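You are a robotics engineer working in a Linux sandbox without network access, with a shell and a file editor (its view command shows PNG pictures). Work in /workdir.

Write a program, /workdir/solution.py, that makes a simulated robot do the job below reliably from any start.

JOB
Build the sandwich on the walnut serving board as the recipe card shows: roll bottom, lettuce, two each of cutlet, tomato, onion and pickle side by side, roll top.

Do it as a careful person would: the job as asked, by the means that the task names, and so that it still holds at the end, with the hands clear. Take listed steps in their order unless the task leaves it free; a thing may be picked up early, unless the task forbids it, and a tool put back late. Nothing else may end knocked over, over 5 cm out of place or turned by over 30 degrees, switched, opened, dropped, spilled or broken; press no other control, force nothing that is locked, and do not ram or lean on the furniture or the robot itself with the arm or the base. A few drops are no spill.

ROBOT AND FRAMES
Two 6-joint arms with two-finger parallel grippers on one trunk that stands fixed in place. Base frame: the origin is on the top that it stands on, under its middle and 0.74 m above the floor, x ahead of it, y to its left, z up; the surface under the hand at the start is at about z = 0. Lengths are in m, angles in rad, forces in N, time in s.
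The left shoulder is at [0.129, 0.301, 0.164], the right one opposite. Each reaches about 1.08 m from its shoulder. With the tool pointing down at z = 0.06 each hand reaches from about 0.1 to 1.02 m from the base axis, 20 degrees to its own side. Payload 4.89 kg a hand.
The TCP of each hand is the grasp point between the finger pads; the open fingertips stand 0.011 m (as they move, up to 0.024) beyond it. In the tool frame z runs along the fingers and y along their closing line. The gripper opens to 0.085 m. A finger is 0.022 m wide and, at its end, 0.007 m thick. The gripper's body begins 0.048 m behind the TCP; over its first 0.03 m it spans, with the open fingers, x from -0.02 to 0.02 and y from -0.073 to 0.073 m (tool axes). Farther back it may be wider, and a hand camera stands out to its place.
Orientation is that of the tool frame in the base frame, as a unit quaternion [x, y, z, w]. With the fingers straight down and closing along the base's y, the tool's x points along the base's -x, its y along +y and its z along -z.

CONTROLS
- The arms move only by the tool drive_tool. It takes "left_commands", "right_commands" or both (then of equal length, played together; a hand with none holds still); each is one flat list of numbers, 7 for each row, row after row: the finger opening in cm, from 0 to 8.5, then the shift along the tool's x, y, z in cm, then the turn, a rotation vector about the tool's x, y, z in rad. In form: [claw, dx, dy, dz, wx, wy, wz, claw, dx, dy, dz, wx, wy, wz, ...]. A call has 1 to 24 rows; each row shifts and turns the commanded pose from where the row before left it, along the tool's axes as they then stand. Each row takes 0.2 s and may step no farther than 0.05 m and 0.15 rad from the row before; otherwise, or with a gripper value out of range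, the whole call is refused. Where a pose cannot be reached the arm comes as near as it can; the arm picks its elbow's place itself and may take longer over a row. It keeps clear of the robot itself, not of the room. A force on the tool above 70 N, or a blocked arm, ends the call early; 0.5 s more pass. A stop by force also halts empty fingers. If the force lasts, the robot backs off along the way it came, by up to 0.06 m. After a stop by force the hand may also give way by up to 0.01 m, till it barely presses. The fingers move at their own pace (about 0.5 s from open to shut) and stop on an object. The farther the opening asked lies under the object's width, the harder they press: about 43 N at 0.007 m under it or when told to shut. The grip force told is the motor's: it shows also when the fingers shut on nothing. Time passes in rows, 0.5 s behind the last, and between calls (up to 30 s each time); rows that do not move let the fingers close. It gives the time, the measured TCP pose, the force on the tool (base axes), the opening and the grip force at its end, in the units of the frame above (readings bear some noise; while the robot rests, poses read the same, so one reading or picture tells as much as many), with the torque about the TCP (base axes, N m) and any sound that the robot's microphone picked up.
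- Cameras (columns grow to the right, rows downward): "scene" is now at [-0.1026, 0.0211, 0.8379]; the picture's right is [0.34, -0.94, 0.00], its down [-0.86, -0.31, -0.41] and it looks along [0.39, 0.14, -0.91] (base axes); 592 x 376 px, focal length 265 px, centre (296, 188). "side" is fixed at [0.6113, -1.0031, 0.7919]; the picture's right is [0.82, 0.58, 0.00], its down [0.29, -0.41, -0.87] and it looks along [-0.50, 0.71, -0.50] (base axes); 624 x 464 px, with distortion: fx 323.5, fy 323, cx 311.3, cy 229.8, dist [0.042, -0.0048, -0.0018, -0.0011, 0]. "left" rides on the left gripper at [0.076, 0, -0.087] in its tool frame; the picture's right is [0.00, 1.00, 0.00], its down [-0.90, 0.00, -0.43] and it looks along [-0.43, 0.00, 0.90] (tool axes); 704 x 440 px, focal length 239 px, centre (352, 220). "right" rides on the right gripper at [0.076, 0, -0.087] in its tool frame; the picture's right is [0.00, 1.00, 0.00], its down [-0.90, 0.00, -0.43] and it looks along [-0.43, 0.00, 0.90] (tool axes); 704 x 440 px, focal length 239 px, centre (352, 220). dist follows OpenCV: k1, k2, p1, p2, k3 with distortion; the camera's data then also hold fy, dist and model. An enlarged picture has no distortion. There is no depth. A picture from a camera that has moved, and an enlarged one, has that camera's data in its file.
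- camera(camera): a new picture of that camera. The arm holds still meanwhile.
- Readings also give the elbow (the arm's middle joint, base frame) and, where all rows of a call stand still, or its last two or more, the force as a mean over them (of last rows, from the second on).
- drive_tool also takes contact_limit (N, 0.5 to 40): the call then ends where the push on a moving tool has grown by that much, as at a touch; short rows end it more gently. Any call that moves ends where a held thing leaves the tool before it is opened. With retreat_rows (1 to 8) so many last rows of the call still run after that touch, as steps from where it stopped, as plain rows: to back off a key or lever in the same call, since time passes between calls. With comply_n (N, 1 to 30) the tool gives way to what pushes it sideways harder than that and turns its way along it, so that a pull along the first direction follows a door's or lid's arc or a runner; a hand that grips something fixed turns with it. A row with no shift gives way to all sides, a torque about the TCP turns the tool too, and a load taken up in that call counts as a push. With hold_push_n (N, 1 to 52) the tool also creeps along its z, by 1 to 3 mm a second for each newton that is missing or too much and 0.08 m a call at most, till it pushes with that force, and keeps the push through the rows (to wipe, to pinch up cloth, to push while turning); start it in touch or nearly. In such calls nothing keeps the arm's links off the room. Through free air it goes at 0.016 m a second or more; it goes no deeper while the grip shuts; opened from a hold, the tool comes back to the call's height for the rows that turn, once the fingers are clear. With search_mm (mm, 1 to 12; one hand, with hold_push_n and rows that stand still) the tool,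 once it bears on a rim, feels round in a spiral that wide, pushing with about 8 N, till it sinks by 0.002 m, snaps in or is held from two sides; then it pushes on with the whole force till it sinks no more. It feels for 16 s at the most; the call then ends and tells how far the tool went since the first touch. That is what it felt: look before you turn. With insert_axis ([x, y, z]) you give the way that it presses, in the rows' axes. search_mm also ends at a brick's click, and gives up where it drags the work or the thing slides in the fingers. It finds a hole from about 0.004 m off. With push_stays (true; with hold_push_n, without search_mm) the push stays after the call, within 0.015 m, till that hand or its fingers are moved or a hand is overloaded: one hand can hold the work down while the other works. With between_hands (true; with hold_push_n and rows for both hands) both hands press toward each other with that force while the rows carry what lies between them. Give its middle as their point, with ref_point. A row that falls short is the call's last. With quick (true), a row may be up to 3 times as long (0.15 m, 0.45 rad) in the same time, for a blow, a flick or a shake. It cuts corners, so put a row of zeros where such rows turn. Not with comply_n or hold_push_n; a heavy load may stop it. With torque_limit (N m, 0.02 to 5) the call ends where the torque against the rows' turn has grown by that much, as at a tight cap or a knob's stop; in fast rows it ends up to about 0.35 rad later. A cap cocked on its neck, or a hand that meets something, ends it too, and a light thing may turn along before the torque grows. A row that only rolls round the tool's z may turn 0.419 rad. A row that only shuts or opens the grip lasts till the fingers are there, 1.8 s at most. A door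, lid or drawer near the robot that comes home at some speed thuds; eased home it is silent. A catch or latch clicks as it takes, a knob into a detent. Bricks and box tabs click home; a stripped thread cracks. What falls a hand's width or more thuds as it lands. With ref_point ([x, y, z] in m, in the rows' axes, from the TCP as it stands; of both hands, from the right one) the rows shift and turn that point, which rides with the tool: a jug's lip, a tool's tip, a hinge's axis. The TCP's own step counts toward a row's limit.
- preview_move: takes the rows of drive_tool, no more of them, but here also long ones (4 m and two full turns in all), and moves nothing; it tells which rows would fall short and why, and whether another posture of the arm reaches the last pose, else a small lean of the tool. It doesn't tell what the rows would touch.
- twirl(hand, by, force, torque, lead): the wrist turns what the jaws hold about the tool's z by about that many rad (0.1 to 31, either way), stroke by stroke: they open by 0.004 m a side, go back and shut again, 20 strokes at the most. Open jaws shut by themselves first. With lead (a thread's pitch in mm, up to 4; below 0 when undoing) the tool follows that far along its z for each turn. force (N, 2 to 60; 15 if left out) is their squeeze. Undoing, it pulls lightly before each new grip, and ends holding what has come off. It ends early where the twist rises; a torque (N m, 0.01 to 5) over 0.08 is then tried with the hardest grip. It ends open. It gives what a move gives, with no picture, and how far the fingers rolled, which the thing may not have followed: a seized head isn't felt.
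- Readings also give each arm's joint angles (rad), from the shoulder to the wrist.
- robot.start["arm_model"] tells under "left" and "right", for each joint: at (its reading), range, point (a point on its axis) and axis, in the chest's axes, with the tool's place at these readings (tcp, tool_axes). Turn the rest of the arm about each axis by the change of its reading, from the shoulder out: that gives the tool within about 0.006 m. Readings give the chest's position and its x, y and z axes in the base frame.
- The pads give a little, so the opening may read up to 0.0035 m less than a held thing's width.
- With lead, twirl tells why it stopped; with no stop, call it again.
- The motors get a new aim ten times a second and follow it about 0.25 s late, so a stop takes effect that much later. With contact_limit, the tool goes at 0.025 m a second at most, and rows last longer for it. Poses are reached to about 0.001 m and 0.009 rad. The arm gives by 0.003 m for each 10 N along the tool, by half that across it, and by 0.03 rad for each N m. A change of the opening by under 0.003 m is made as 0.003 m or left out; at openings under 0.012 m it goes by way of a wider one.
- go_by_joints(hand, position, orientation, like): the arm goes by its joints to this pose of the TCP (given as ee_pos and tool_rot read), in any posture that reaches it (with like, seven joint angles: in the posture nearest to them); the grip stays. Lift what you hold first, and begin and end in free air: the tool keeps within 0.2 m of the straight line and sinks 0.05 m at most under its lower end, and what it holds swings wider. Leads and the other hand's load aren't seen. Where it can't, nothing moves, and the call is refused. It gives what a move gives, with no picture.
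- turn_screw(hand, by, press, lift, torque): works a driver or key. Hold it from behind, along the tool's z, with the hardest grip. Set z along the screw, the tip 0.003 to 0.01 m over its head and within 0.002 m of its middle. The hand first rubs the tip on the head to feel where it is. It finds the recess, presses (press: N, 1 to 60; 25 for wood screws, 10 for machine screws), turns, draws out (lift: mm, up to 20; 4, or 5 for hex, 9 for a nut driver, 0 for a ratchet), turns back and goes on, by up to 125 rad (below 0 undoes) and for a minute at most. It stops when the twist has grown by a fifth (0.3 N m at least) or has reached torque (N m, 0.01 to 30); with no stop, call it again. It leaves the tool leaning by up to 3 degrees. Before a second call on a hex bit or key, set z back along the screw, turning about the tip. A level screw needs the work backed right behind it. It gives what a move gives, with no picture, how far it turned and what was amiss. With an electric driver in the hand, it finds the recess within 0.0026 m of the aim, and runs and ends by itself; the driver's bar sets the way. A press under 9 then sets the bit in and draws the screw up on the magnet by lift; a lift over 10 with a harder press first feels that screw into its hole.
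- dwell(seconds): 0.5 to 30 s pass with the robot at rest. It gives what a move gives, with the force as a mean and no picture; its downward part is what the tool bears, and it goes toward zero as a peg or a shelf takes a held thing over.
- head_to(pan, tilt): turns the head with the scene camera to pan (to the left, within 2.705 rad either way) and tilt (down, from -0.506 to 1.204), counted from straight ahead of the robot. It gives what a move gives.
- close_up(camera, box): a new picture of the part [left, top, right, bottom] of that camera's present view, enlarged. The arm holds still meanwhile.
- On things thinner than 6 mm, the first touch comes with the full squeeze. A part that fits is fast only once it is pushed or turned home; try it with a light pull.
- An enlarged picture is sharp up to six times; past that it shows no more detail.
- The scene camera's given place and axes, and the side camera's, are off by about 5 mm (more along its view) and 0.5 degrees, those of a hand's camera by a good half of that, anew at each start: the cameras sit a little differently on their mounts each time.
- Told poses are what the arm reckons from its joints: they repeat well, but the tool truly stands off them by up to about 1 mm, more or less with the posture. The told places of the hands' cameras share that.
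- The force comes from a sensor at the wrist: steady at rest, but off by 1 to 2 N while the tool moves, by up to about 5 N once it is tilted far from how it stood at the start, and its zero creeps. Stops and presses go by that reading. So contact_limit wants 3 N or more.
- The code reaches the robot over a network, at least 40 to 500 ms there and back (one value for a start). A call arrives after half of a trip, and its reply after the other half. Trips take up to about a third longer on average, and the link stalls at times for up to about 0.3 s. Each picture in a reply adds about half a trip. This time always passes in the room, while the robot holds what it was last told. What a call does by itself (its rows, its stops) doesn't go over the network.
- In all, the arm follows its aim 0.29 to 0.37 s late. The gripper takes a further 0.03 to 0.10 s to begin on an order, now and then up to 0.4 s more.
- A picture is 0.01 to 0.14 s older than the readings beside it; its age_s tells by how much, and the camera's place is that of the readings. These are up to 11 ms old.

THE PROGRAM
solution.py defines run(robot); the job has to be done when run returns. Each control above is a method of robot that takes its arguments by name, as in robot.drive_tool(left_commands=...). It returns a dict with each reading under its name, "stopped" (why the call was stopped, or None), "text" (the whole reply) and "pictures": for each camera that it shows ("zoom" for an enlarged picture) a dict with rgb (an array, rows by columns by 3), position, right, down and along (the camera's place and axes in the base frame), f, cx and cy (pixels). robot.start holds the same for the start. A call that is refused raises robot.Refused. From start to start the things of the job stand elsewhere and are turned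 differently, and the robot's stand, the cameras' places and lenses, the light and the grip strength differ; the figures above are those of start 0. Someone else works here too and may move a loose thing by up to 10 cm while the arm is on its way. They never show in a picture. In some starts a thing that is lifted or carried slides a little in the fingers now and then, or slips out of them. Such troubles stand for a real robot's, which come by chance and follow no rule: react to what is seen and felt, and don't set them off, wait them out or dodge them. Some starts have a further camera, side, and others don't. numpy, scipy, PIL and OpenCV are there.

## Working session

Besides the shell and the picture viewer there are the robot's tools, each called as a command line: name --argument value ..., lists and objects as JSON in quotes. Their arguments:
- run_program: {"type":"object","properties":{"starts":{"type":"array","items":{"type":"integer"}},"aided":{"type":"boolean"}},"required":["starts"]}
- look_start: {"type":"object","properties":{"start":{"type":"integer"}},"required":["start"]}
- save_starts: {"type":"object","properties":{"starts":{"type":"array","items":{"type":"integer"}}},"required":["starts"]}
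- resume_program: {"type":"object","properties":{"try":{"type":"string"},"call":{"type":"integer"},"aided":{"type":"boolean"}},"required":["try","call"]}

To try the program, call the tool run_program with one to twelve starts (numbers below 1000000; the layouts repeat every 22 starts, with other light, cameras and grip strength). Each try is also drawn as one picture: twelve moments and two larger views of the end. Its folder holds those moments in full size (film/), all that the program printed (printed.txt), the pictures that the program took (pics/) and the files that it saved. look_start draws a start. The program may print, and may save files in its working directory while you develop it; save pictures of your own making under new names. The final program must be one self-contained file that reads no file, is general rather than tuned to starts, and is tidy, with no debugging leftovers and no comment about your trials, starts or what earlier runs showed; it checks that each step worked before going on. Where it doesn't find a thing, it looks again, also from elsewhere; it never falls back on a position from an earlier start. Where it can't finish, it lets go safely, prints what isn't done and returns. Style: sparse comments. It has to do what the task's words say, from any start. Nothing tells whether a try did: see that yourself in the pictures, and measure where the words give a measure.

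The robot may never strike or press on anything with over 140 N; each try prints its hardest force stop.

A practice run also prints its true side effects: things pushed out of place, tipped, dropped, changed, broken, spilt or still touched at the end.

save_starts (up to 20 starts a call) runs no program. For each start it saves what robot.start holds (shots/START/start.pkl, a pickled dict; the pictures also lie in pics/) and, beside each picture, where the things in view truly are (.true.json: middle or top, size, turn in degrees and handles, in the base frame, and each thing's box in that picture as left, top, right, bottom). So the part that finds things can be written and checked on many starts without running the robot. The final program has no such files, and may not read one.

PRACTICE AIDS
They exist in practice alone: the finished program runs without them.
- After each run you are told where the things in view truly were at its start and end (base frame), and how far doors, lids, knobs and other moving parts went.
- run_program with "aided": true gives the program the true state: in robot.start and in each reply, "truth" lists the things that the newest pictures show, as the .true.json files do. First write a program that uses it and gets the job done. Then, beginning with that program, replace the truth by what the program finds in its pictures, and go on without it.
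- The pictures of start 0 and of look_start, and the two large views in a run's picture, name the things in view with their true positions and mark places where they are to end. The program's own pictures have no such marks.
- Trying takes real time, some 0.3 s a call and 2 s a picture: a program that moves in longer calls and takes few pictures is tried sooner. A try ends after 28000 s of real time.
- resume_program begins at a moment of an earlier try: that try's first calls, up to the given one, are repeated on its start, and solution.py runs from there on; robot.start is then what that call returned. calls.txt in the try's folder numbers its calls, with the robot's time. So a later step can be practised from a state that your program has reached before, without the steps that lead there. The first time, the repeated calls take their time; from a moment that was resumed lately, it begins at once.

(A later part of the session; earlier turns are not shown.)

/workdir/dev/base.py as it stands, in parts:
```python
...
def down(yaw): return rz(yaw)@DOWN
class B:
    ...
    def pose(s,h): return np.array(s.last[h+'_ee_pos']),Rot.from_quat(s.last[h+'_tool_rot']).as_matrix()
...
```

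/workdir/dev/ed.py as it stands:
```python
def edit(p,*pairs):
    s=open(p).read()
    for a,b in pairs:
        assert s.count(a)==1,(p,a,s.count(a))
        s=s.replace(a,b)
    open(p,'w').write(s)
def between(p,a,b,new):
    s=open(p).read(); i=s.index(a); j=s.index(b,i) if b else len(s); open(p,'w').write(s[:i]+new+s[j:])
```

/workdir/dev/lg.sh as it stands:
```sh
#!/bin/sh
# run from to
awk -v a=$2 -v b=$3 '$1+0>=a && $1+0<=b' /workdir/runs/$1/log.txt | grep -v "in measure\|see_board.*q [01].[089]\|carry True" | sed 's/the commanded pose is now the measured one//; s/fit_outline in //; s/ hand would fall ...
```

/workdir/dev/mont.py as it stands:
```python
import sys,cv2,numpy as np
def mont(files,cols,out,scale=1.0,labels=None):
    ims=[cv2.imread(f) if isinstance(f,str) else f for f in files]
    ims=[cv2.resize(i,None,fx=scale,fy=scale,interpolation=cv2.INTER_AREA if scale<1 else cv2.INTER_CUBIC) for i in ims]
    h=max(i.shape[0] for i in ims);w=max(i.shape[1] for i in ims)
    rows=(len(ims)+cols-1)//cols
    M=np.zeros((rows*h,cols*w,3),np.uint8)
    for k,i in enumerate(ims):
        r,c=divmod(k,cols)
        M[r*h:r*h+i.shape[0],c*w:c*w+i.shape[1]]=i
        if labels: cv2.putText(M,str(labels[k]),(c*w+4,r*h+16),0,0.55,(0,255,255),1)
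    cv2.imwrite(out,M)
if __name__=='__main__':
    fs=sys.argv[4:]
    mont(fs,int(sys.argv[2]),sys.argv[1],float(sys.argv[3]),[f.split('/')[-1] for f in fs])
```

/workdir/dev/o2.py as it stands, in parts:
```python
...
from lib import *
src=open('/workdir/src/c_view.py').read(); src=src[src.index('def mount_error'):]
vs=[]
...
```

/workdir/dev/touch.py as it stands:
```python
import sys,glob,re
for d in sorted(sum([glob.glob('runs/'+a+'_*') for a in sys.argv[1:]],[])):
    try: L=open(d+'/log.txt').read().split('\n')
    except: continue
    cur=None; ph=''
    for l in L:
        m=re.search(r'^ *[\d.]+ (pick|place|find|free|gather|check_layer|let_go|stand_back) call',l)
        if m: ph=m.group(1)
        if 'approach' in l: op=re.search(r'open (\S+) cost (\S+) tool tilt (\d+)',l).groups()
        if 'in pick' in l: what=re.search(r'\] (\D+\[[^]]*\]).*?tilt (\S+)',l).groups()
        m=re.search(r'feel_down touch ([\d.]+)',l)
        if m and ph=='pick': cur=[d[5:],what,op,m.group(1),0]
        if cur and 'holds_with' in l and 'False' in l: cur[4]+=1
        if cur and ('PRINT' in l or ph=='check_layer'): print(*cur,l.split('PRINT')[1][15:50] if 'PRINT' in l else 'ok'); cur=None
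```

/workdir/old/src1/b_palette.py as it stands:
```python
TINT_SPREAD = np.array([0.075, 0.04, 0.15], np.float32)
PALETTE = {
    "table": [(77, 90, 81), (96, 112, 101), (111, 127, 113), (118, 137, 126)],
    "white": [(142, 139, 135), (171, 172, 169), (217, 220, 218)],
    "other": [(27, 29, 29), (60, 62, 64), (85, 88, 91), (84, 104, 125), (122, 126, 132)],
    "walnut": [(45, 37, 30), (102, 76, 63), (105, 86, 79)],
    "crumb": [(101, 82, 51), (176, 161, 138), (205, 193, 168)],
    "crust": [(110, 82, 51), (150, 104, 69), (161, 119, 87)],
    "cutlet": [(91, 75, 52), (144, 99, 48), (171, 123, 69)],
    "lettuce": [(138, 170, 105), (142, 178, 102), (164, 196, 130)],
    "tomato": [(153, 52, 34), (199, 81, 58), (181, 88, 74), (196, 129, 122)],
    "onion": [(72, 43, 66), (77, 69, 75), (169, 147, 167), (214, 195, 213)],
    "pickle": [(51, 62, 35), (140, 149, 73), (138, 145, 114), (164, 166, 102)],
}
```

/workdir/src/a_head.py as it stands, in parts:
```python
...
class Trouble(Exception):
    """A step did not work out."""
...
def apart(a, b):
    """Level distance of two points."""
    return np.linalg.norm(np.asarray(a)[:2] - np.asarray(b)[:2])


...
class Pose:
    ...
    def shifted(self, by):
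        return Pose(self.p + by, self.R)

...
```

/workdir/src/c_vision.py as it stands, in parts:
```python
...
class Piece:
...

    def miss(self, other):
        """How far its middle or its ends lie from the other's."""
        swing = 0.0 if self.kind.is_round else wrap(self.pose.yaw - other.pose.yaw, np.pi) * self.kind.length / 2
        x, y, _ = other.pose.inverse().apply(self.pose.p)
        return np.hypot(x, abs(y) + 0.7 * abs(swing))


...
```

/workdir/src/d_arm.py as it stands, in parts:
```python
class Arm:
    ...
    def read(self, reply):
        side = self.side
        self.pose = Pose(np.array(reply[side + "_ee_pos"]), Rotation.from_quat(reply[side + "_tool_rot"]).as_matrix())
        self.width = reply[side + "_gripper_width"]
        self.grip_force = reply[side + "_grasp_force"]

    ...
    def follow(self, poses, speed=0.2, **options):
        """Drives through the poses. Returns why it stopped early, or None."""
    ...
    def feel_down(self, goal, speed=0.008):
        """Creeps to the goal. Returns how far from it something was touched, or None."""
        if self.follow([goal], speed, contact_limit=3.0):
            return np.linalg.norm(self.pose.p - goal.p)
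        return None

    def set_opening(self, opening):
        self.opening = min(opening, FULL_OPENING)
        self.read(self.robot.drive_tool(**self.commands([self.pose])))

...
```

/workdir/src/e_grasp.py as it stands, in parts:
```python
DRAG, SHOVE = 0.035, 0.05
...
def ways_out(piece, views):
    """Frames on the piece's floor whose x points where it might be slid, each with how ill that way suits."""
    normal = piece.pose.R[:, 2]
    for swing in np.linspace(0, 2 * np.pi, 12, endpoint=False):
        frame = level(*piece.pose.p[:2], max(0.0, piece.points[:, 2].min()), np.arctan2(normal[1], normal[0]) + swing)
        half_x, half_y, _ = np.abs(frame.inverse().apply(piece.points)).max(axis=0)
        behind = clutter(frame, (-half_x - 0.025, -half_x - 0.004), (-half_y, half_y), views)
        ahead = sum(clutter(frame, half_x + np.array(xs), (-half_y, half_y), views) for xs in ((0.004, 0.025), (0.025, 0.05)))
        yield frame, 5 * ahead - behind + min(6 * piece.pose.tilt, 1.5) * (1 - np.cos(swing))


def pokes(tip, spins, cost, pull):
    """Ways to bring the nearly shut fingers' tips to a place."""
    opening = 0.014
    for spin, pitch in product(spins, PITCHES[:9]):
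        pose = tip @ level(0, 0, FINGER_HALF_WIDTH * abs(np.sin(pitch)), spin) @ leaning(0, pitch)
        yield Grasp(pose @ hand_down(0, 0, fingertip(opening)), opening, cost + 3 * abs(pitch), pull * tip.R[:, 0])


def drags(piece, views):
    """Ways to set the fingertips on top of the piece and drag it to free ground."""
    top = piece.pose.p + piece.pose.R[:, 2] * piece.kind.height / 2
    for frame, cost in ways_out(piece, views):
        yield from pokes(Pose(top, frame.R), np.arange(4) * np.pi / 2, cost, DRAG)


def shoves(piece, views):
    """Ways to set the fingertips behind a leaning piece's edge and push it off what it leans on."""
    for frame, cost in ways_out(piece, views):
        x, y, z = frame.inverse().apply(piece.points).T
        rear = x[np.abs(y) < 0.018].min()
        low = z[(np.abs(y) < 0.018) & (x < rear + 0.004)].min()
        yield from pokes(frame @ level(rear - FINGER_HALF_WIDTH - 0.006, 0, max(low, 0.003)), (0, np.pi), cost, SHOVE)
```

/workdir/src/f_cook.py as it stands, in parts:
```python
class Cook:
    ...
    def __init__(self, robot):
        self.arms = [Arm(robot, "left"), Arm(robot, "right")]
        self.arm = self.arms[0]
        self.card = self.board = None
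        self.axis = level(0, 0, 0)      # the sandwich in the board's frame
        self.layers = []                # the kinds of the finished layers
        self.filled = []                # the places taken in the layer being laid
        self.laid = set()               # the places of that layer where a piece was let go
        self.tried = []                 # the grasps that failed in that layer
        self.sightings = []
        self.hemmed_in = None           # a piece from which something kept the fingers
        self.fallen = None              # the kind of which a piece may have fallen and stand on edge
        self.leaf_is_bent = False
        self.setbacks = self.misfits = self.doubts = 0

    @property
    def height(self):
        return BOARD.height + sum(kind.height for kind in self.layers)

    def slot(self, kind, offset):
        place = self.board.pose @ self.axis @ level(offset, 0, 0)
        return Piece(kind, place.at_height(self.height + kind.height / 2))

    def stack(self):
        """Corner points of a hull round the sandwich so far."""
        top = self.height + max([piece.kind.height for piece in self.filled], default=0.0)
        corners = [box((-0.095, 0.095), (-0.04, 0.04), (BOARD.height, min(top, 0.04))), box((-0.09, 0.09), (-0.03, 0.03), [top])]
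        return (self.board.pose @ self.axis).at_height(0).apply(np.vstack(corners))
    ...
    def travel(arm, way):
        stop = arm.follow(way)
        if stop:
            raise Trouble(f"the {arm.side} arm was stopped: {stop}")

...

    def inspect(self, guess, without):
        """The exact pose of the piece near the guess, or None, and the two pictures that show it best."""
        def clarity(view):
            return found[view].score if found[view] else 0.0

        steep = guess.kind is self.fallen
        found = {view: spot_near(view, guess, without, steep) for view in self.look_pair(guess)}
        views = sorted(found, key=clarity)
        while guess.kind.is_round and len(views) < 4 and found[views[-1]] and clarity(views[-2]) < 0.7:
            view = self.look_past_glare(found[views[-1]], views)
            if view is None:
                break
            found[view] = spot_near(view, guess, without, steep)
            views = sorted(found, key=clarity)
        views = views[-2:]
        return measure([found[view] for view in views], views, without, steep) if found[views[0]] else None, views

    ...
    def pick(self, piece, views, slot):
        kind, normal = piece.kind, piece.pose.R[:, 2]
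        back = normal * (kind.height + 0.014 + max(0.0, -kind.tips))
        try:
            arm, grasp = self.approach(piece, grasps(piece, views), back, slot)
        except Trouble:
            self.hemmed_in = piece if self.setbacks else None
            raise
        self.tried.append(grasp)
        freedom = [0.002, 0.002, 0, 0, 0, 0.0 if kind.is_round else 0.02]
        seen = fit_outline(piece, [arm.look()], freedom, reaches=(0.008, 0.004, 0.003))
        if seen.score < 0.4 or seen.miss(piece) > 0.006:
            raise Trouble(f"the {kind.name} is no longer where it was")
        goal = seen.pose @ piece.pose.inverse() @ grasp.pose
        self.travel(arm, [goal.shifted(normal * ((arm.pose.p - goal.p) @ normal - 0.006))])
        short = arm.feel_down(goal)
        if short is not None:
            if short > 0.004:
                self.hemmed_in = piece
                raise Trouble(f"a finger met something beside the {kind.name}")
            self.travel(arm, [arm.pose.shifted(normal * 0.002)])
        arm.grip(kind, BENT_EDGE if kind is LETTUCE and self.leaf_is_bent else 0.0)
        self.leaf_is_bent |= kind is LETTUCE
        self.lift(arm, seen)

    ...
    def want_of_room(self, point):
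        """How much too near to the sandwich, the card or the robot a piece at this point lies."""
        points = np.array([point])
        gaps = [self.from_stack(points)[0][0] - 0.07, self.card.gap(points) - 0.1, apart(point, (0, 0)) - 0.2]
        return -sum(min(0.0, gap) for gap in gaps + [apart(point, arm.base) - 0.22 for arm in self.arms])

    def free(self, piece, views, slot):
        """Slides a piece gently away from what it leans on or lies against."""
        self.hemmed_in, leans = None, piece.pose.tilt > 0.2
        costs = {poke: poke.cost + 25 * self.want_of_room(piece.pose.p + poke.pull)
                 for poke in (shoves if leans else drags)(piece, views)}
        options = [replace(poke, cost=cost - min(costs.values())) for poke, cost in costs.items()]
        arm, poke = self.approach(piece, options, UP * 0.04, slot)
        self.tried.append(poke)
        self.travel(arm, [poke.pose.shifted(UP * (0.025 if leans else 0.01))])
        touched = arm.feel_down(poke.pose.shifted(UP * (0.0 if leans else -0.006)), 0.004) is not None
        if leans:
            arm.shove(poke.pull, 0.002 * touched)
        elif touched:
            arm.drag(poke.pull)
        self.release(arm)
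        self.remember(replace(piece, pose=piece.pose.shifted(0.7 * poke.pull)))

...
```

```bash
cd /workdir; ls runs | tail -40; cat src/b_palette.py | cut -c1-200
```

```text
026_start10
026_start15
026_start7
027_start15
028_start10
028_start15
029_start1
029_start10
029_start11
029_start15
029_start4
029_start7
030_start0
030_start1
030_start15
030_start2
030_start20
030_start3
030_start4
030_start5
031_start10
031_start17
031_start19
031_start3
031_start6
031_start7
031_start8
031_start9
032_start8
033_start8
034_start8
035_start8
036_start10
036_start11
036_start12
036_start13
036_start14
036_start16
036_start18
036_start21
TINT_SPREAD = np.array([0.075, 0.04, 0.15], np.float32)
PALETTE = {
    "table": [(74, 87, 78), (94, 109, 97), (105, 124, 114), (121, 138, 124)],
    "white": [(139, 137, 134), (168, 167, 165), (207, 208, 205)],
    "other": [(28, 30, 30), (64, 67, 69), (93, 96, 100), (85, 110, 134), (132, 138, 145)],
    "walnut": [(52, 41, 34), (97, 73, 61), (105, 86, 79)],
    "crumb": [(152, 138, 115), (188, 173, 149), (208, 201, 179)],
    "crust": [(97, 74, 47), (126, 90, 55), (151, 106, 71), (157, 116, 85)],
    "cutlet": [(105, 73, 38), (142, 97, 46), (163, 119, 69), (174, 122, 64)],
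    "lettuce": [(108, 129, 80), (122, 153, 85), (158, 188, 122)],
    "tomato": [(128, 41, 26), (191, 75, 52), (177, 80, 65), (207, 126, 117), (237, 185, 178)],
    "onion": [(55, 42, 51), (73, 38, 64), (126, 90, 119), (179, 160, 179), (231, 216, 235)],
    "pickle": [(54, 64, 41), (129, 138, 63), (154, 158, 88), (187, 187, 135), (185, 192, 160)],
}
```

```bash
cd /workdir; python3 dev/touch.py 02 03 2>/dev/null | head -5; python3 dev/touch.py 020 021 022 023 024 025 026 027 028 029 030 031 036 | cut -c1-200
```

```text
020_start15 ('cutlet [215. 221.   8.]', '0.0') ('0.071', '2.15', '0') 5.3 0 a finger met something beside the c
020_start15 ('cutlet [215. 220.   8.]', '0.0') ('0.071', '1.77', '0') 5.1 0 a finger met something beside the c
020_start15 ('cutlet [175. 224.   8.]', '0.0') ('0.071', '1.42', '8') 5.2 0 a finger met something beside the c
020_start34 ('cutlet [462. 155.   8.]', '0.0') ('0.071', '0.76', '0') 2.4 0 the cutlet slipped from the fingers
025_start20 ('cutlet [201. 121.   8.]', '0.0') ('0.071', '1.51', '0') 5.8 0 a finger met something beside the c
030_start20 ('cutlet [202. 126.   8.]', '0.0') ('0.071', '1.96', '0') 6.2 0 a finger met something beside the c
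030_start20 ('tomato slice [ 299. -166.   10.]', '0.0') ('0.068', '0.56', '0') 0.9 0 ok
031_start10 ('cutlet [397. 238.   8.]', '0.0') ('0.071', '2.07', '0') 5.9 0 a finger met something beside the c
031_start10 ('cutlet [385. 266.   8.]', '0.0') ('0.071', '1.61', '0') 6.4 0 a finger met something beside the c
031_start10 ('roll top [293. 381.  13.]', '0.0') ('0.074', '3.30', '8') 3.6 0 ok
036_start12 ('cutlet [462. 157.   8.]', '0.0') ('0.071', '0.62', '0') 3.0 4 the cutlet slipped from the fingers
036_start12 ('cutlet [462. 157.   8.]', '0.0') ('0.071', '0.81', '0') 2.8 5 the cutlet slipped from the fingers
036_start12 ('cutlet [462. 157.   8.]', '0.0') ('0.071', '0.83', '0') 2.7 4 the cutlet slipped from the fingers
036_start12 ('cutlet [461. 157.   8.]', '0.0') ('0.071', '0.85', '0') 2.5 4 the cutlet slipped from the fingers
036_start18 ('cutlet [ 416. -145.   24.]', '0.0') ('0.071', '3.83', '0') 14.0 0 a finger met something beside the c
036_start18 ('cutlet [ 418. -146.   24.]', '0.0') ('0.071', '3.45', '0') 14.2 0 a finger met something beside the c
036_start18 ('cutlet [ 417. -145.   24.]', '0.0') ('0.071', '3.84', '0') 14.2 0 a finger met something beside the c
036_start18 ('cutlet [ 418. -146.   24.]', '0.0') ('0.071', '3.65', '0') 14.0 0 a finger met something beside the c
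036_start18 ('cutlet [ 417. -146.   24.]', '0.0') ('0.071', '3.87', '0') 14.6 0 a finger met something beside the c
```

```bash
cd /workdir; grep -n "DROP\|PRINT" runs/036_start11/log.txt runs/036_start18/log.txt | cut -c1-160
```

```text
runs/036_start11/log.txt:65: 164.5 DROP cutlet row 7 of 10 at [0.308 0.126 0.081] call 105
runs/036_start11/log.txt:66: 164.5 PRINT Trying again: TEST drop of the cutlet.
runs/036_start11/log.txt:133: 258.2 PRINT Trying again: the tomato slice is no longer where it was.
runs/036_start11/log.txt:209: 363.0 DROP onion slice row 10 of 10 at [ 0.348 -0.     0.106] call 273
runs/036_start11/log.txt:210: 363.0 PRINT Trying again: TEST drop of the onion slice.
runs/036_start11/log.txt:301: 501.6 DROP pickle chip row 17 of 20 at [ 0.336 -0.06   0.115] call 396
runs/036_start11/log.txt:302: 501.6 PRINT Trying again: TEST drop of the pickle chip.
runs/036_start11/log.txt:333: 550.5 PRINT Trying again: the pickle chip slipped from the fingers.
runs/036_start11/log.txt:416: 672.4 PRINT Trying again: the fingers didn't get hold of the pickle chip.
runs/036_start11/log.txt:440: 705.0 PRINT Trying again: neither arm reaches the pickle chip.
runs/036_start11/log.txt:472: 757.0 PRINT Trying again: the pickle chip slipped from the fingers.
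runs/036_start11/log.txt:527: 853.3 PRINT The sandwich is built.
runs/036_start18/log.txt:91: 193.5 DROP cutlet row 15 of 16 at [ 0.358 -0.155  0.091] call 125
runs/036_start18/log.txt:92: 193.5 PRINT Trying again: TEST drop of the cutlet.
runs/036_start18/log.txt:118: 244.8 PRINT Trying again: a finger met something beside the cutlet.
runs/036_start18/log.txt:145: 291.5 PRINT Trying again: a finger met something beside the cutlet.
runs/036_start18/log.txt:172: 337.8 PRINT Trying again: a finger met something beside the cutlet.
runs/036_start18/log.txt:201: 401.6 PRINT Trying again: a finger met something beside the cutlet.
runs/036_start18/log.txt:228: 450.6 PRINT Trying again: a finger met something beside the cutlet.
runs/036_start18/log.txt:246: 485.2 PRINT Stopped: the cutlet couldn't be laid.
runs/036_start18/log.txt:248: 493.2 PRINT Not done: cutlet, tomato slice, onion slice, pickle chip, roll top.
```

```bash
cd /workdir; dev/lg.sh 036_start11 495 800 190 | grep -v "set_opening\|holds_with" | head -120
```

```text
 497.5 place call 394 
 501.6 DROP pickle chip row 17 of 20 at [ 0.336 -0.06   0.115] call 396
 501.6 PRINT Trying again: TEST drop of the pickle chip.
 501.6 let_go call 396
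 504.2 check_layer call 398 pickle chip 
 507.9    check_layer [120, 121] pickle chip [346.  10.  82.] yaw 89 tilt 2.4 q 0.10 | err [ 23.9 141.8  71.3] true tilt 0
 507.9    check_layer [120, 121] pickle chip [347.  68.  87.] yaw 89 tilt 3.3 q 0.14 | err [ 24.5 199.5  76. ] true tilt 0
 507.9    check_layer empty [-0.0445, 0.0445] misses []
 507.9 find call 403 pickle chip
 512.7    spot_near 123 pickle chip [314.  26.  20.] 0.41
 515.2    look_past_glare view 127 tilt 0.40
 515.2    spot_near 127 pickle chip [314.  26.  20.] None
 518.1    look_past_glare view 129 tilt 0.40
 518.1    spot_near 129 pickle chip [314.  26.  20.] None
 518.1    measure in inspect [123, 125] None
 525.8    spot_near 131 pickle chip [ 255. -382.    4.] None
 525.8    spot_near 133 pickle chip [ 255. -382.    4.] None
 532.2    measure in inspect [137, 135] pickle chip [ 423. -393.    4.] yaw -0 tilt 0.0 q 1.00 | err [ 1.1 -1.3 -0.5] true tilt 0
 532.2 pick call 432   
 537.5    approach right open 0.052 cost 0.12 tool tilt 0 twist 0.04 at [ 0.4231 -0.3933  0.026 ]
 537.5    pick [138] pickle chip [ 422. -392.    4.] yaw -0 tilt 0.0 q 1.00 | err [ 0.1 -0.2 -0.5] true tilt 0
 542.2    feel_down touch None off [-0.4 -0.6  0.3]
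 545.0 place call 439 
 547.1   STOP call 441 stopped in row 8 (right hand): the held thing left the tool; 
 550.5 PRINT Trying again: the pickle chip slipped from the fingers.
 550.5 let_go call 445
 553.2 check_layer call 447 pickle chip 
 559.4    check_layer [140, 141] pickle chip [353.   8.  86.] yaw 89 tilt 1.0 q 0.07 | err [ 30.7 139.8  74.8] true tilt 0
 559.4    check_layer [140, 141] pickle chip [337.  83.  66.] yaw 90 tilt 20.0 q 0.15 | err [ 14.6 215.5  55.2] true tilt 0
 559.4    check_layer empty [-0.0445, 0.0445] misses []
 559.4 find call 452 pickle chip
 567.1    measure in inspect [145, 143] pickle chip [ 322. -134.   10.] yaw 67 tilt 0.0 q 0.99 | err [-0.1 -1.9 -0.5] true tilt 0
 567.1 pick call 459   
 571.8    approach right open 0.052 cost 0.58 tool tilt 0 twist 0.18 at [ 0.3219 -0.1339  0.032 ]
 571.8    pick [146] pickle chip [ 322. -132.   10.] yaw 67 tilt 0.0 q 1.00 | err [ 0.2  0.1 -0.5] true tilt 0
 576.4    feel_down touch None off [0.2 0.3 0.7]
 582.1 place call 469 
 587.4    check_load [147] pickle chip [348.  -1.  95.] yaw 111 tilt 0.6 q 1.00 | err [ 0.5  0.3 -0.5] true tilt 0
 591.5    feel_down touch None off [ 0.1 -0.1 -0.3]
 594.2 check_layer call 478 pickle chip 
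 599.7    check_layer [148, 149] pickle chip [348.  -2.  77.] yaw 89 tilt 0.3 q 1.00 | err [ 0.  -1.4  1.5] true tilt 0
 599.7    check_layer [148, 149] pickle chip [349.  86.  76.] yaw 89 tilt 0.0 q 0.00 | err [ 1.  87.1 -0. ] true tilt 0
 599.7    check_layer empty [0.0445] misses [1.3]
 599.7 find call 483 pickle chip
 603.6    spot_near 151 pickle chip [337.  39.  76.] None
 603.6    spot_near 153 pickle chip [337.  39.  76.] None
 609.0    spot_near 155 pickle chip [384.  21.  20.] 0.4
 609.0    spot_near 157 pickle chip [384.  21.  20.] None
 611.5    look_past_glare view 159 tilt 0.40
 611.5    spot_near 159 pickle chip [384.  21.  20.] 0.48
 613.9    look_past_glare view 161 tilt 0.55
 613.9    spot_near 161 pickle chip [384.  21.  20.] None
 613.9    measure in inspect [155, 159] None
 620.2    spot_near 163 pickle chip [311.  72.  20.] 0.42
 622.6    look_past_glare view 167 tilt 0.40
 622.6    spot_near 167 pickle chip [311.  72.  20.] None
 625.6    look_past_glare view 169 tilt 0.41
 625.6    spot_near 169 pickle chip [311.  72.  20.] None
 625.6    measure in inspect [163, 165] None
 632.3    spot_near 171 pickle chip [384.  76.  20.] None
 632.3    spot_near 173 pickle chip [384.  76.  20.] None
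 637.9    measure in inspect [177, 175] pickle chip [ 411. -337.    8.] yaw -4 tilt 29.2 q 0.90 | err [ 0.1 -2.2  3.3] true tilt 0
 637.9 pick call 534   
 637.9   preview: right: row 4, 5, 6, 7 (row 4: the arm would meet the robot's body; short by 0.017 m and 0.0 rad; another posture of the arm reaches the last pose)
      (+3 previews)
 642.7    approach right open 0.052 cost 0.57 tool tilt 22 twist 0.99 at [ 0.4056 -0.3438  0.0296]
 642.7    pick [178] pickle chip [ 406. -339.    6.] yaw -4 tilt 29.2 q 0.77 | err [-4.7 -3.9  0.8] true tilt 0
 647.4    feel_down touch None off [-0.2  0.   0.1]
 672.4 PRINT Trying again: the fingers didn't get hold of the pickle chip.
 672.4 let_go call 566
 675.5 check_layer call 568 pickle chip 
 681.4    check_layer [179, 180] pickle chip [349.  -2.  82.] yaw 88 tilt 1.9 q 0.58 | err [ 0.9 -1.1  6.1] true tilt 0
 681.4    check_layer [179, 180] pickle chip [336.  87.  61.] yaw 89 tilt 16.3 q 0.15 | err [-11.8  88.1 -15.1] true tilt 0
 681.4    check_layer empty [-0.0445, 0.0445] misses []
 681.4 find call 573 pickle chip
 689.2    measure in inspect [184, 182] pickle chip [348.  -2.  77.] yaw 0 tilt 0.0 q 0.99 | err [ 0.  -1.5  0.7] true tilt 0
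 689.2 find call 580 pickle chip
 694.3    spot_near 186 pickle chip [333.  36.  76.] None
 694.3    spot_near 188 pickle chip [333.  36.  76.] None
 699.9    spot_near 190 pickle chip [311.  72.  20.] None
 699.9    spot_near 192 pickle chip [311.  72.  20.] 0.65
 702.4    look_past_glare view 194 tilt 0.40
 702.4    spot_near 194 pickle chip [311.  72.  20.] 0.5
 705.0    look_past_glare view 196 tilt 0.40
 705.0    spot_near 196 pickle chip [311.  72.  20.] None
 705.0    measure in inspect [194, 192] pickle chip [325.  91.  32.] yaw 80 tilt 57.9 q 0.57 | err [-23.1  91.5 -43.7] true tilt 0
 705.0 pick call 602   
 705.0 PRINT Trying again: neither arm reaches the pickle chip.
 705.0 let_go call 602
 708.2 check_layer call 603 pickle chip 
 711.9    check_layer [197, 198] pickle chip [349.  -3.  74.] yaw 89 tilt 8.9 q 1.00 | err [ 1.5 -1.7 -1.6] true tilt 0
 711.9    check_layer [197, 198] pickle chip [348.  67.  81.] yaw 89 tilt 9.4 q 0.14 | err [-0.4 68.3  4.9] true tilt 0
 711.9    check_layer empty [0.0445] misses [1.2]
 711.9 find call 608 pickle chip
 716.8    spot_near 200 pickle chip [325.  91.  32.] None
 716.8    spot_near 202 pickle chip [325.  91.  32.] 0.67
 719.3    look_past_glare view 204 tilt 0.40
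 719.3    spot_near 204 pickle chip [325.  91.  32.] None
 719.3   preview: right: row 3, 4 (row 3: the arm would meet the other arm; short by 0.007 m and 0.052 rad; no clear posture reaches the last pose from here; it does with the tool turned by 
      (+2 previews)
 722.1    look_past_glare view 206 tilt 0.41
 722.1    spot_near 206 pickle chip [325.  91.  32.] None
 727.5    spot_near 208 pickle chip [314.  27.  20.] None
 727.5    spot_near 210 pickle chip [314.  27.  20.] None
 734.0    spot_near 212 pickle chip [384.  76.  20.] None
 734.0    spot_near 214 pickle chip [384.  76.  20.] None
 743.2    measure in inspect [218, 216] pickle chip [ 411. -335.    4.] yaw -0 tilt 0.0 q 1.00 | err [-0.4 -1.1 -0.5] true tilt 0
 743.2 pick call 648   
 747.2    approach right open 0.052 cost 0.11 tool tilt 0 twist -0.12 at [ 0.4106 -0.3351  0.026 ]
 747.2    pick [219] pickle chip [ 411. -335.    4.] yaw -0 tilt 0.0 q 0.73 | err [ 0.4 -1.  -0.5] true tilt 0
 751.9    feel_down touch None off [-0.8  0.  -0.4]
 753.6   STOP call 655 stopped in row 2 (right hand): the held thing left the tool; 
 757.0 PRINT Trying again: the pickle chip slipped from the fingers.
 757.0 let_go call 659
 759.7 check_layer call 661 pickle chip 
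 764.6    check_layer [221, 222] pickle chip [348.  -3.  78.] yaw 89 tilt 0.7 q 1.00 | err [ 0.4 -1.5  1.7] true tilt 0
 764.6    check_layer [221, 222] pickle chip [349.  86.  76.] yaw 89 tilt 0.0 q 0.00 | err [ 1.3 87.1  0. ] true tilt 0
 764.6    check_layer empty [0.0445] misses [1.4]
 764.6 find call 666 pickle chip
 770.2    measure in inspect [226, 224] pickle chip [ 411. -337.    4.] yaw 0 tilt 0.0 q 1.00 | err [ 0.1 -1.7 -0.5] true tilt 0
```

```bash
cd /workdir; dev/lg.sh 036_start18 190 340 230 | head -70
```

```text
 193.5 DROP cutlet row 15 of 16 at [ 0.358 -0.155  0.091] call 125
 193.5 PRINT Trying again: TEST drop of the cutlet.
 193.5 let_go call 125
 194.4    set_opening 0.0622 -> 0.0607 force 0.00 fz 0.4
 196.2 check_layer call 127 cutlet 
 200.3    check_layer [34, 35] cutlet [ 357. -161.   38.] yaw 81 tilt 9.6 q 0.32 | err [-46.4 -19.9   1.5] dyaw 4.1 true tilt 39
 200.3    check_layer [34, 35] cutlet [371. -70.  47.] yaw 81 tilt 0.8 q 1.00 | err [-1.1  0.4  2. ] dyaw -0.5 true tilt 0
 200.3    check_layer empty [-0.0445] misses [2.6]
 200.3 find call 132 cutlet
 205.9    spot_near 37 cutlet [ 402. -140.   24.] 0.56
 205.9    measure in inspect [37, 39] cutlet [ 402. -142.   37.] yaw 76 tilt 39.1 q 1.00 | err [-0.7 -1.   0.5] dyaw -1.3 true tilt 39
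 205.9 free call 139   
 211.9    approach right open 0.014 cost 0.00 tool tilt 0 twist -0.67 at [ 0.363  -0.1326  0.0684]
 221.5    feel_down touch None off [-0.4 -0.  -0.4]
 229.0    set_opening 0.0240 -> 0.0240 force 0.00 fz 0.3
 230.7 find call 149 cutlet
 236.4    measure in inspect [41, 43] cutlet [ 416. -146.   24.] yaw 74 tilt 0.0 q 0.85 | err [-0.6 -1.   0. ] dyaw -3.7 true tilt 0
 236.4 pick call 156   
 240.7    approach right open 0.071 cost 3.83 tool tilt 0 twist 0.94 at [ 0.4164 -0.146   0.039 ]
 240.7    pick [44] cutlet [ 416. -145.   24.] yaw 75 tilt 0.0 q 0.88 | err [-0.8 -0.3  0. ] dyaw -2.8 true tilt 0
 244.8   STOP call 161 stopped in row 10 (right hand): the force on the tool changed by as much as was asked; the commanded pose now lies on the row's line, as far along as the tool got
 244.8    feel_down touch 14.0 off [ 1.   0.1 14. ]
 244.8 PRINT Trying again: a finger met something beside the cutlet.
 244.8 let_go call 161
 245.9    set_opening 0.0810 -> 0.0816 force 0.00 fz 0.6
 247.7 check_layer call 163 cutlet 
 251.4    check_layer [45, 46] cutlet [ 357. -160.   37.] yaw 81 tilt 8.6 q 0.20 | err [-59.9 -14.9  13.2] dyaw 2.5 true tilt 0
 251.4    check_layer [45, 46] cutlet [371. -69.  46.] yaw 81 tilt 0.3 q 1.00 | err [-0.7  0.6  0.7] dyaw -1.0 true tilt 0
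 251.4    check_layer empty [-0.0445] misses [2.4]
 251.4 find call 168 cutlet
 258.1    measure in inspect [48, 50] cutlet [ 416. -145.   24.] yaw 74 tilt 0.0 q 0.77 | err [-0.7 -0.2  0. ] dyaw -3.5 true tilt 0
 258.1 free call 175   
 263.5    approach right open 0.014 cost 0.00 tool tilt 0 twist -0.88 at [ 0.4163 -0.1452  0.0566]
 268.8   STOP call 179 stopped in row 17 (right hand): the force on the tool changed by as much as was asked; the commanded pose now lies on the row's line, as far along as the tool got
 268.8    feel_down touch 5.3 off [-0.2  0.3  5.3]
 272.7   push: clock: 272.7 | left_ee_pos: [0.1608, 0.7612, 0.3613] | left_tool_rot: [-0.563, 0.827, 0.0, 0.001] | left_ft_force: [0.6, 0.2, 0.1] | left_moment: [-0.02, 0.07, 0.0] | left_gripper_width: 0.0852 | left_grasp_force
 273.8    set_opening 0.0240 -> 0.0240 force 0.00 fz 3.6
 275.6 find call 182 cutlet
 279.9    measure in inspect [54, 52] cutlet [ 416. -145.   24.] yaw 75 tilt 0.0 q 0.80 | err [-0.8 -0.4  0. ] dyaw -3.2 true tilt 0
 279.9 pick call 189   
 287.2    approach right open 0.071 cost 3.45 tool tilt 0 twist -2.19 at [ 0.4162 -0.1454  0.039 ]
 287.2    pick [55] cutlet [ 418. -146.   24.] yaw 75 tilt 0.0 q 0.92 | err [ 0.8 -0.6  0. ] dyaw -3.0 true tilt 0
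 291.5   STOP call 194 stopped in row 10 (right hand): the force on the tool changed by as much as was asked; the commanded pose now lies on the row's line, as far along as the tool got
 291.5    feel_down touch 14.2 off [ 0.3 -0.3 14.2]
 291.5 PRINT Trying again: a finger met something beside the cutlet.
 291.5 let_go call 194
 292.6    set_opening 0.0810 -> 0.0811 force 0.20 fz 0.4
 294.3 check_layer call 196 cutlet 
 300.6    check_layer [56, 57] cutlet [ 356. -160.   36.] yaw 83 tilt 5.4 q 0.34 | err [-60.9 -15.3  12.2] dyaw 4.9 true tilt 0
 300.6    check_layer [56, 57] cutlet [371. -69.  46.] yaw 81 tilt 4.3 q 1.00 | err [-0.8  1.2  0.5] dyaw -0.8 true tilt 0
 300.6    check_layer empty [-0.0445] misses [2.1]
 300.6 find call 201 cutlet
 307.6    measure in inspect [59, 61] cutlet [ 417. -146.   24.] yaw 75 tilt 0.0 q 0.88 | err [-0.4 -1.   0. ] dyaw -3.3 true tilt 0
 307.6 free call 208   
 312.5    approach right open 0.014 cost 0.00 tool tilt 0 twist 2.27 at [ 0.4166 -0.146   0.0566]
 317.6   STOP call 212 stopped in row 16 (right hand): the force on the tool changed by as much as was asked; the commanded pose now lies on the row's line, as far along as the tool got
 317.6    feel_down touch 5.4 off [ 0.2 -0.5  5.4]
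 321.5   push: clock: 321.5 | left_ee_pos: [0.1608, 0.7612, 0.3613] | left_tool_rot: [-0.563, 0.827, 0.0, 0.001] | left_ft_force: [0.6, 0.0, 0.5] | left_moment: [0.0, 0.07, -0.01] | left_gripper_width: 0.0852 | left_grasp_force
 322.7    set_opening 0.0240 -> 0.0245 force 0.10 fz 2.8
 324.4 find call 215 cutlet
 329.1    measure in inspect [65, 63] cutlet [ 417. -146.   24.] yaw 75 tilt 0.0 q 0.92 | err [-0.5 -1.1  0. ] dyaw -2.8 true tilt 0
 329.1 pick call 222   
 333.6    approach right open 0.071 cost 3.84 tool tilt 0 twist 0.96 at [ 0.4165 -0.1461  0.039 ]
 333.6    pick [66] cutlet [ 417. -145.   24.] yaw 76 tilt 0.0 q 0.88 | err [-0.2 -0.4  0. ] dyaw -2.4 true tilt 0
 337.8   STOP call 227 stopped in row 9 (right hand): the force on the tool changed by as much as was asked; the commanded pose now lies on the row's line, as far along as the tool got
 337.8    feel_down touch 14.2 off [ 0.2  0.3 14.2]
 337.8 PRINT Trying again: a finger met something beside the cutlet.
 337.8 let_go call 227
 338.9    set_opening 0.0810 -> 0.0816 force 0.00 fz 0.6
```

```bash
cd /workdir; awk '$1+0>=637 && $1+0<=638' runs/036_start11/log.txt | cut -c1-200 | head; python3 dev/lib.py 036_start11 175 177 178; cat dev/lib.py | head -60; ls dev
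```

```text
 637.9    fit_outline in measure [177, 175] pickle chip [ 411. -336.    6.] yaw -0 tilt 7.7 q 0.90 | err [ 0.1 -1.4  1.1] true tilt 0
 637.9    fit_outline in measure [177, 175] pickle chip [ 411. -337.    8.] yaw -4 tilt 29.2 q 0.90 | err [ 0.1 -2.2  3.3] true tilt 0
 637.9    measure in inspect [177, 175] pickle chip [ 411. -337.    8.] yaw -4 tilt 29.2 q 0.90 | err [ 0.1 -2.2  3.3] true tilt 0
 637.9 pick call 534   
 637.9   preview: right hand would fall short: row 4, 5, 6, 7 (row 4: the arm would meet the robot's body; short by 0.017 m and 0.0 rad; another posture of the arm reaches the last pose)
 637.9   preview: right hand would fall short: row 3, 4, 6, 7, 8, 9 (row 3: the arm would meet the robot's body; short by 0.013 m and 0.0 rad; another posture of the arm reaches the last pose)
 637.9   preview: right hand would fall short: row 8, 9, 10, 11 (row 8: the arm would meet the robot's body; short by 0.017 m and 0.0 rad; another posture of the arm reaches the last pose)
 637.9   preview: right hand would fall short: row 7, 8, 10, 11, 12, 13 (row 7: the arm would meet the robot's body; short by 0.013 m and 0.0 rad; another posture of the arm reaches the last pose)
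import sys,glob,os,pickle,json,time
sys.path.insert(0,'/workdir/dev')
from mont import mont
PARTS=sorted(glob.glob('/workdir/src/[a-z]_*.py'))
for _p in PARTS: exec(compile(open(_p).read(),_p,'exec'),globals())
KN={'roll bottom':ROLL_BOTTOM,'roll top':ROLL_TOP,'lettuce leaf':LETTUCE,'fried cutlet':CUTLET,'tomato slice':TOMATO,'red onion slice':ONION,'pickle chip':PICKLE,'walnut serving board':BOARD}
KK={k.name:k for k in KN.values()}; TN={k.name:n for n,k in KN.items()}
def tpose(t):
    if 'yaw' not in t:
        c=np.array(t.get('own_corners') or t['corners'])[:,:2]; c=c-c.mean(0); d=np.linalg.svd(c)[2][0]; return level(*t['centre'],np.arctan2(d[1],d[0]))
    return level(*t['centre'],np.radians(t['yaw']+(90 if t['name']=='fried cutlet' else 0)))
class _U(pickle.Unpickler):
    def find_class(s,m,n): return globals()[n] if n in ('Piece','Pose','Kind') else super().find_class(m,n)
class Run:
    def __init__(s,run):
        s.run=run=glob.glob(run)[0]; L=_U(open(run+'/log.pkl','rb')).load(); s.V={v['n']:v for v in L['views']}; s.events=L['events']
        s.files=[f for f in sorted(glob.glob(run+'/pics/*.png'),key=lambda f:int(os.path.basename(f).split('_')[0])) if not os.path.basename(f).startswith('000')]
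    def pic(s,n):
        f=s.files[n-1]; c=json.load(open(f[:-4]+'.json')); p={k:(np.array(v) if isinstance(v,list) else v) for k,v in c.items()}
        p['rgb']=cv2.imread(f)[:,:,::-1].copy(); return p
    def view(s,n,dm=0):
        v=s.V[n]; w=View(s.pic(n),Pose(*v['seat']),v['mount']+dm,v['opening'],v['gain']); w.truth=v['truth']; w.n=n; return w
def unpk(p): return None if p is None else Piece(KK[p[0]],Pose(p[1],p[2]),p[3])
def truth_of(piece,truth):
    ts=[t for t in truth if t['name']==TN[piece.kind.name]]
    return min(ts,key=lambda t:np.linalg.norm(np.array(t['centre'])-piece.pose.p)) if ts else None
def bgr(view): return np.clip(view.rgb[:,:,::-1]*1.15,0,255).astype(np.uint8).copy()
def draw(im,view,piece,col=(0,255,255)):
    uv=view.project(piece.points); cv2.polylines(im,[(uv[ConvexHull(uv).vertices]*16).astype(np.int32)],True,col,1,cv2.LINE_AA,4)
def show(run,ns,cols=2,scale=1.0,out='/workdir/dev/m1.png',plain=False):
    R=Run(run) if isinstance(run,str) else run; ims=[]
    for n in ns:
        v=R.view(n); im=bgr(v)
        if not plain:
            for e in R.events:
                if n in e['views'] and e['r']: draw(im,v,unpk(e['r']),(0,255,255) if e['r'][3]>.5 else (0,0,255))
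        ims.append(im)
    mont(ims,cols,out,scale,list(ns))
if __name__=='__main__': show('/workdir/runs/'+sys.argv[1],[int(a) for a in sys.argv[2:]],2 if len(sys.argv)<9 else 3,1.0 if len(sys.argv)<9 else .75)
an8.py
base.py
cal.py
cal2.pkl
cal2.py
cal3.py
col.py
crops.pkl
crops.py
data.py
drop.py
e1.py
e2.py
e3.py
e4.py
e5.py
ed.py
ev1.pkl
ev1.py
ev2.py
exp1.py
exp2.py
exp3.py
exp4.py
exp5.py
exp6.py
exp7.py
exp8.py
exp9.py
fing.py
grips.py
harness.py
lay.py
lg.sh
lib.py
m1.png
m2.png
marg.py
mk.sh
mont.py
o1.py
o2.py
o3.py
pal.py
pal2.py
pix.pkl
pix2.pkl
slips.py
sum.py
t1.py
t10.py
t11.py
t12.py
t2.py
t3.py
t4.py
t5.py
t6.py
t7.py
t8.py
t9.py
touch.py
```

View /workdir/dev/m1.png

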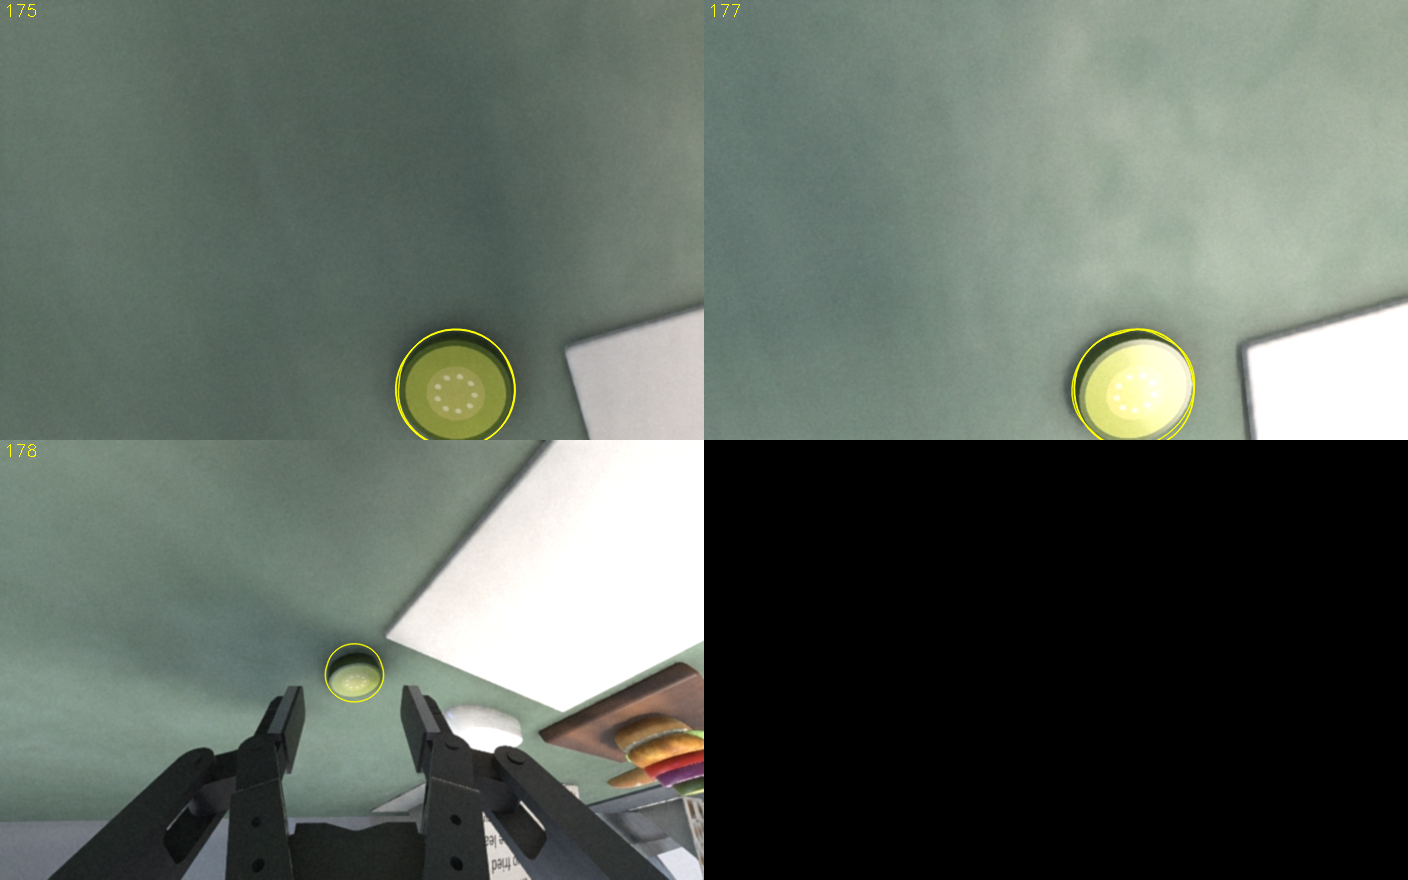

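```bash
cd /workdir; cp -r src old/src6; cat > /tmp/e.py <<'EOF'
exec(open('dev/ed.py').read())
edit('src/f_cook.py',
('''    def inspect(self, guess, without):
        """The exact pose of the piece near the guess, or None, and the two pictures that show it best."""
''','''    def inspect(self, guess, without, may_recentre=True):
        """The exact pose of the piece near the guess, or None, and the two pictures that show it best."""
'''),
('''        views = sorted(found, key=clarity)
        while guess''','''        views = sorted(found, key=clarity)
        if may_recentre and found[views[-1]] and apart(found[views[-1]].pose.p, guess.pose.p) > 0.03:
            return self.inspect(found[views[-1]], without, False)
        while guess'''),
('''        self.travel(arm, [goal.shifted(normal * ((arm.pose.p - goal.p) @ normal - 0.006))])
        short = arm.feel_down(goal)
        if short is not None:
            if short > 0.004:
                self.hemmed_in = piece
                raise Trouble(f"a finger met something beside the {kind.name}")
            self.travel(arm, [arm.pose.shifted(normal * 0.002)])
''','''        self.travel(arm, [goal.shifted(normal * ((arm.pose.p - goal.p) @ normal - 0.006))])
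        if not arm.straddle(goal, normal, kind.width + 0.006):
            self.hemmed_in = piece
            raise Trouble(f"a finger met something beside the {kind.name}")
'''),
('''        self.hemmed_in, leans = None, piece.pose.tilt > 0.2
        costs = {poke: poke.cost + 25 * self.want_of_room(piece.pose.p + poke.pull)
                 for poke in (shoves if leans else drags)(piece, views)}
''','''        self.hemmed_in = None
        by_edge = piece.leans or self.dragged is not None and apart(self.dragged.pose.p, piece.pose.p) < 0.012
        self.dragged = None if by_edge else piece
        costs = {poke: poke.cost + 25 * self.want_of_room(piece.pose.p + poke.pull)
                 for poke in (shoves if by_edge else drags)(piece, views)}
'''),
('''(0.025 if leans else 0.01)''','''(0.025 if by_edge else 0.01)'''),
('''(0.0 if leans else -0.006)''','''(0.0 if by_edge else -0.006)'''),
('''        if leans:
            arm.shove''','''        if by_edge:
            arm.shove'''),
('''        self.fallen = None              #''','''        self.dragged = None             # a piece as it lay before it was dragged
        self.fallen = None              #'''),
)
edit('src/c_view.py',
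('''    def miss(self, other):''','''    @property
    def leans(self):
        return self.pose.tilt > 0.2

    def miss(self, other):'''))
edit('src/d_arm.py',
('''    def set_opening(self, opening):''','''    def straddle(self, goal, back, tight):
        """Lowers the open fingers round a piece, less open if they meet something. Returns whether they got down."""
        for opening in (self.opening, tight):
            if opening < self.opening:
                self.set_opening(opening)
            short = self.feel_down(goal)
            if short is not None:
                self.follow([self.pose.shifted(back * (0.004 if short > 0.0015 else 0.0015))], 0.02)
            if short is None or short <= 0.0015:
                return True
        return False

    def set_opening(self, opening):'''))
edit('src/e_grasp.py',
('''        yield frame, 5 * ahead - behind + min(6 * piece.pose.tilt, 1.5) * (1 - np.cos(swing))''',
 '''        yield frame, behind, 5 * ahead + min(6 * piece.pose.tilt, 1.5) * (1 - np.cos(swing))'''),
('''    for frame, cost in ways_out(piece, views):
        yield from pokes(Pose(top, frame.R), np.arange(4) * np.pi / 2, cost, DRAG)''',
'''    for frame, behind, cost in ways_out(piece, views):
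        yield from pokes(Pose(top, frame.R), np.arange(4) * np.pi / 2, cost - behind, DRAG)'''),
('''    """Ways to set the fingertips behind a leaning piece's edge and push it off what it leans on."""
    for frame, cost in ways_out(piece, views):
''','''    """Ways to push the piece by its edge: a leaning one off what it leans on, a flat one from where there is room."""
    for frame, behind, cost in ways_out(piece, views):
        cost += -behind if piece.leans else 8 * behind
'''),
('''each with how ill that way suits."""''','''with the clutter behind and how ill they suit."""'''))
EOF
python3 /tmp/e.py; grep -n "call 1[5-8]" runs/036_start18/log.txt | head -12; sed -n 150,185p runs/036_start18/calls.txt | cut -c1-120
```

```text
4:  36.7 find call 18 roll bottom
113: 236.4 pick call 156   
116: 244.8   STOP call 161 stopped in row 10 (right hand): the force on the tool changed by as much as was asked; the commanded pose now lies on the row's line, as far along as the tool got
119: 244.8 let_go call 161
121: 247.7 check_layer call 163 cutlet 
126: 251.4 find call 168 cutlet
130: 258.1 free call 175   
132: 268.8   STOP call 179 stopped in row 17 (right hand): the force on the tool changed by as much as was asked; the commanded pose now lies on the row's line, as far along as the tool got
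136: 275.6 find call 182 cutlet
140: 279.9 pick call 189   
150 230.8 s preview_move
151 234.3 s drive_tool
152 234.4 s camera
153 234.6 s close_up
154 236.4 s drive_tool
155 236.5 s camera
156 236.7 s close_up
157 238.8 s preview_move
158 240.7 s drive_tool
159 240.8 s camera
160 242.3 s drive_tool
161 244.8 s drive_tool
162 245.9 s drive_tool
163 247.7 s drive_tool
164 247.8 s preview_move
165 249.5 s drive_tool
166 249.6 s camera
167 251.4 s drive_tool
168 251.5 s camera
169 252.6 s preview_move
170 255.9 s drive_tool
171 256.1 s camera
172 256.2 s close_up
173 258.1 s drive_tool
174 258.2 s camera
175 258.4 s close_up
176 261.4 s preview_move
177 263.5 s drive_tool
178 264.8 s drive_tool
179 268.8 s drive_tool
180 272.7 s drive_tool
181 273.8 s drive_tool
182 275.6 s drive_tool
183 275.7 s preview_move
184 277.8 s drive_tool
185 277.9 s cameraTraceback (most recent call last):
  File "/tmp/e.py", line 42, in <module>
    edit('src/c_view.py',
    ~~~~^^^^^^^^^^^^^^^^^
    ('''    def miss(self, other):''','''    @property
    ^^^^^^^^^^^^^^^^^^^^^^^^^^^^^^^^^^^^^^^^^^^^^^^^^^
    ...<2 lines>...
    
    
        def miss(self, other):'''))
        ^^^^^^^^^^^^^^^^^^^^^^^^^^^
  File "<string>", line 4, in edit
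AssertionError: ('src/c_view.py', '    def miss(self, other):', 0)
```

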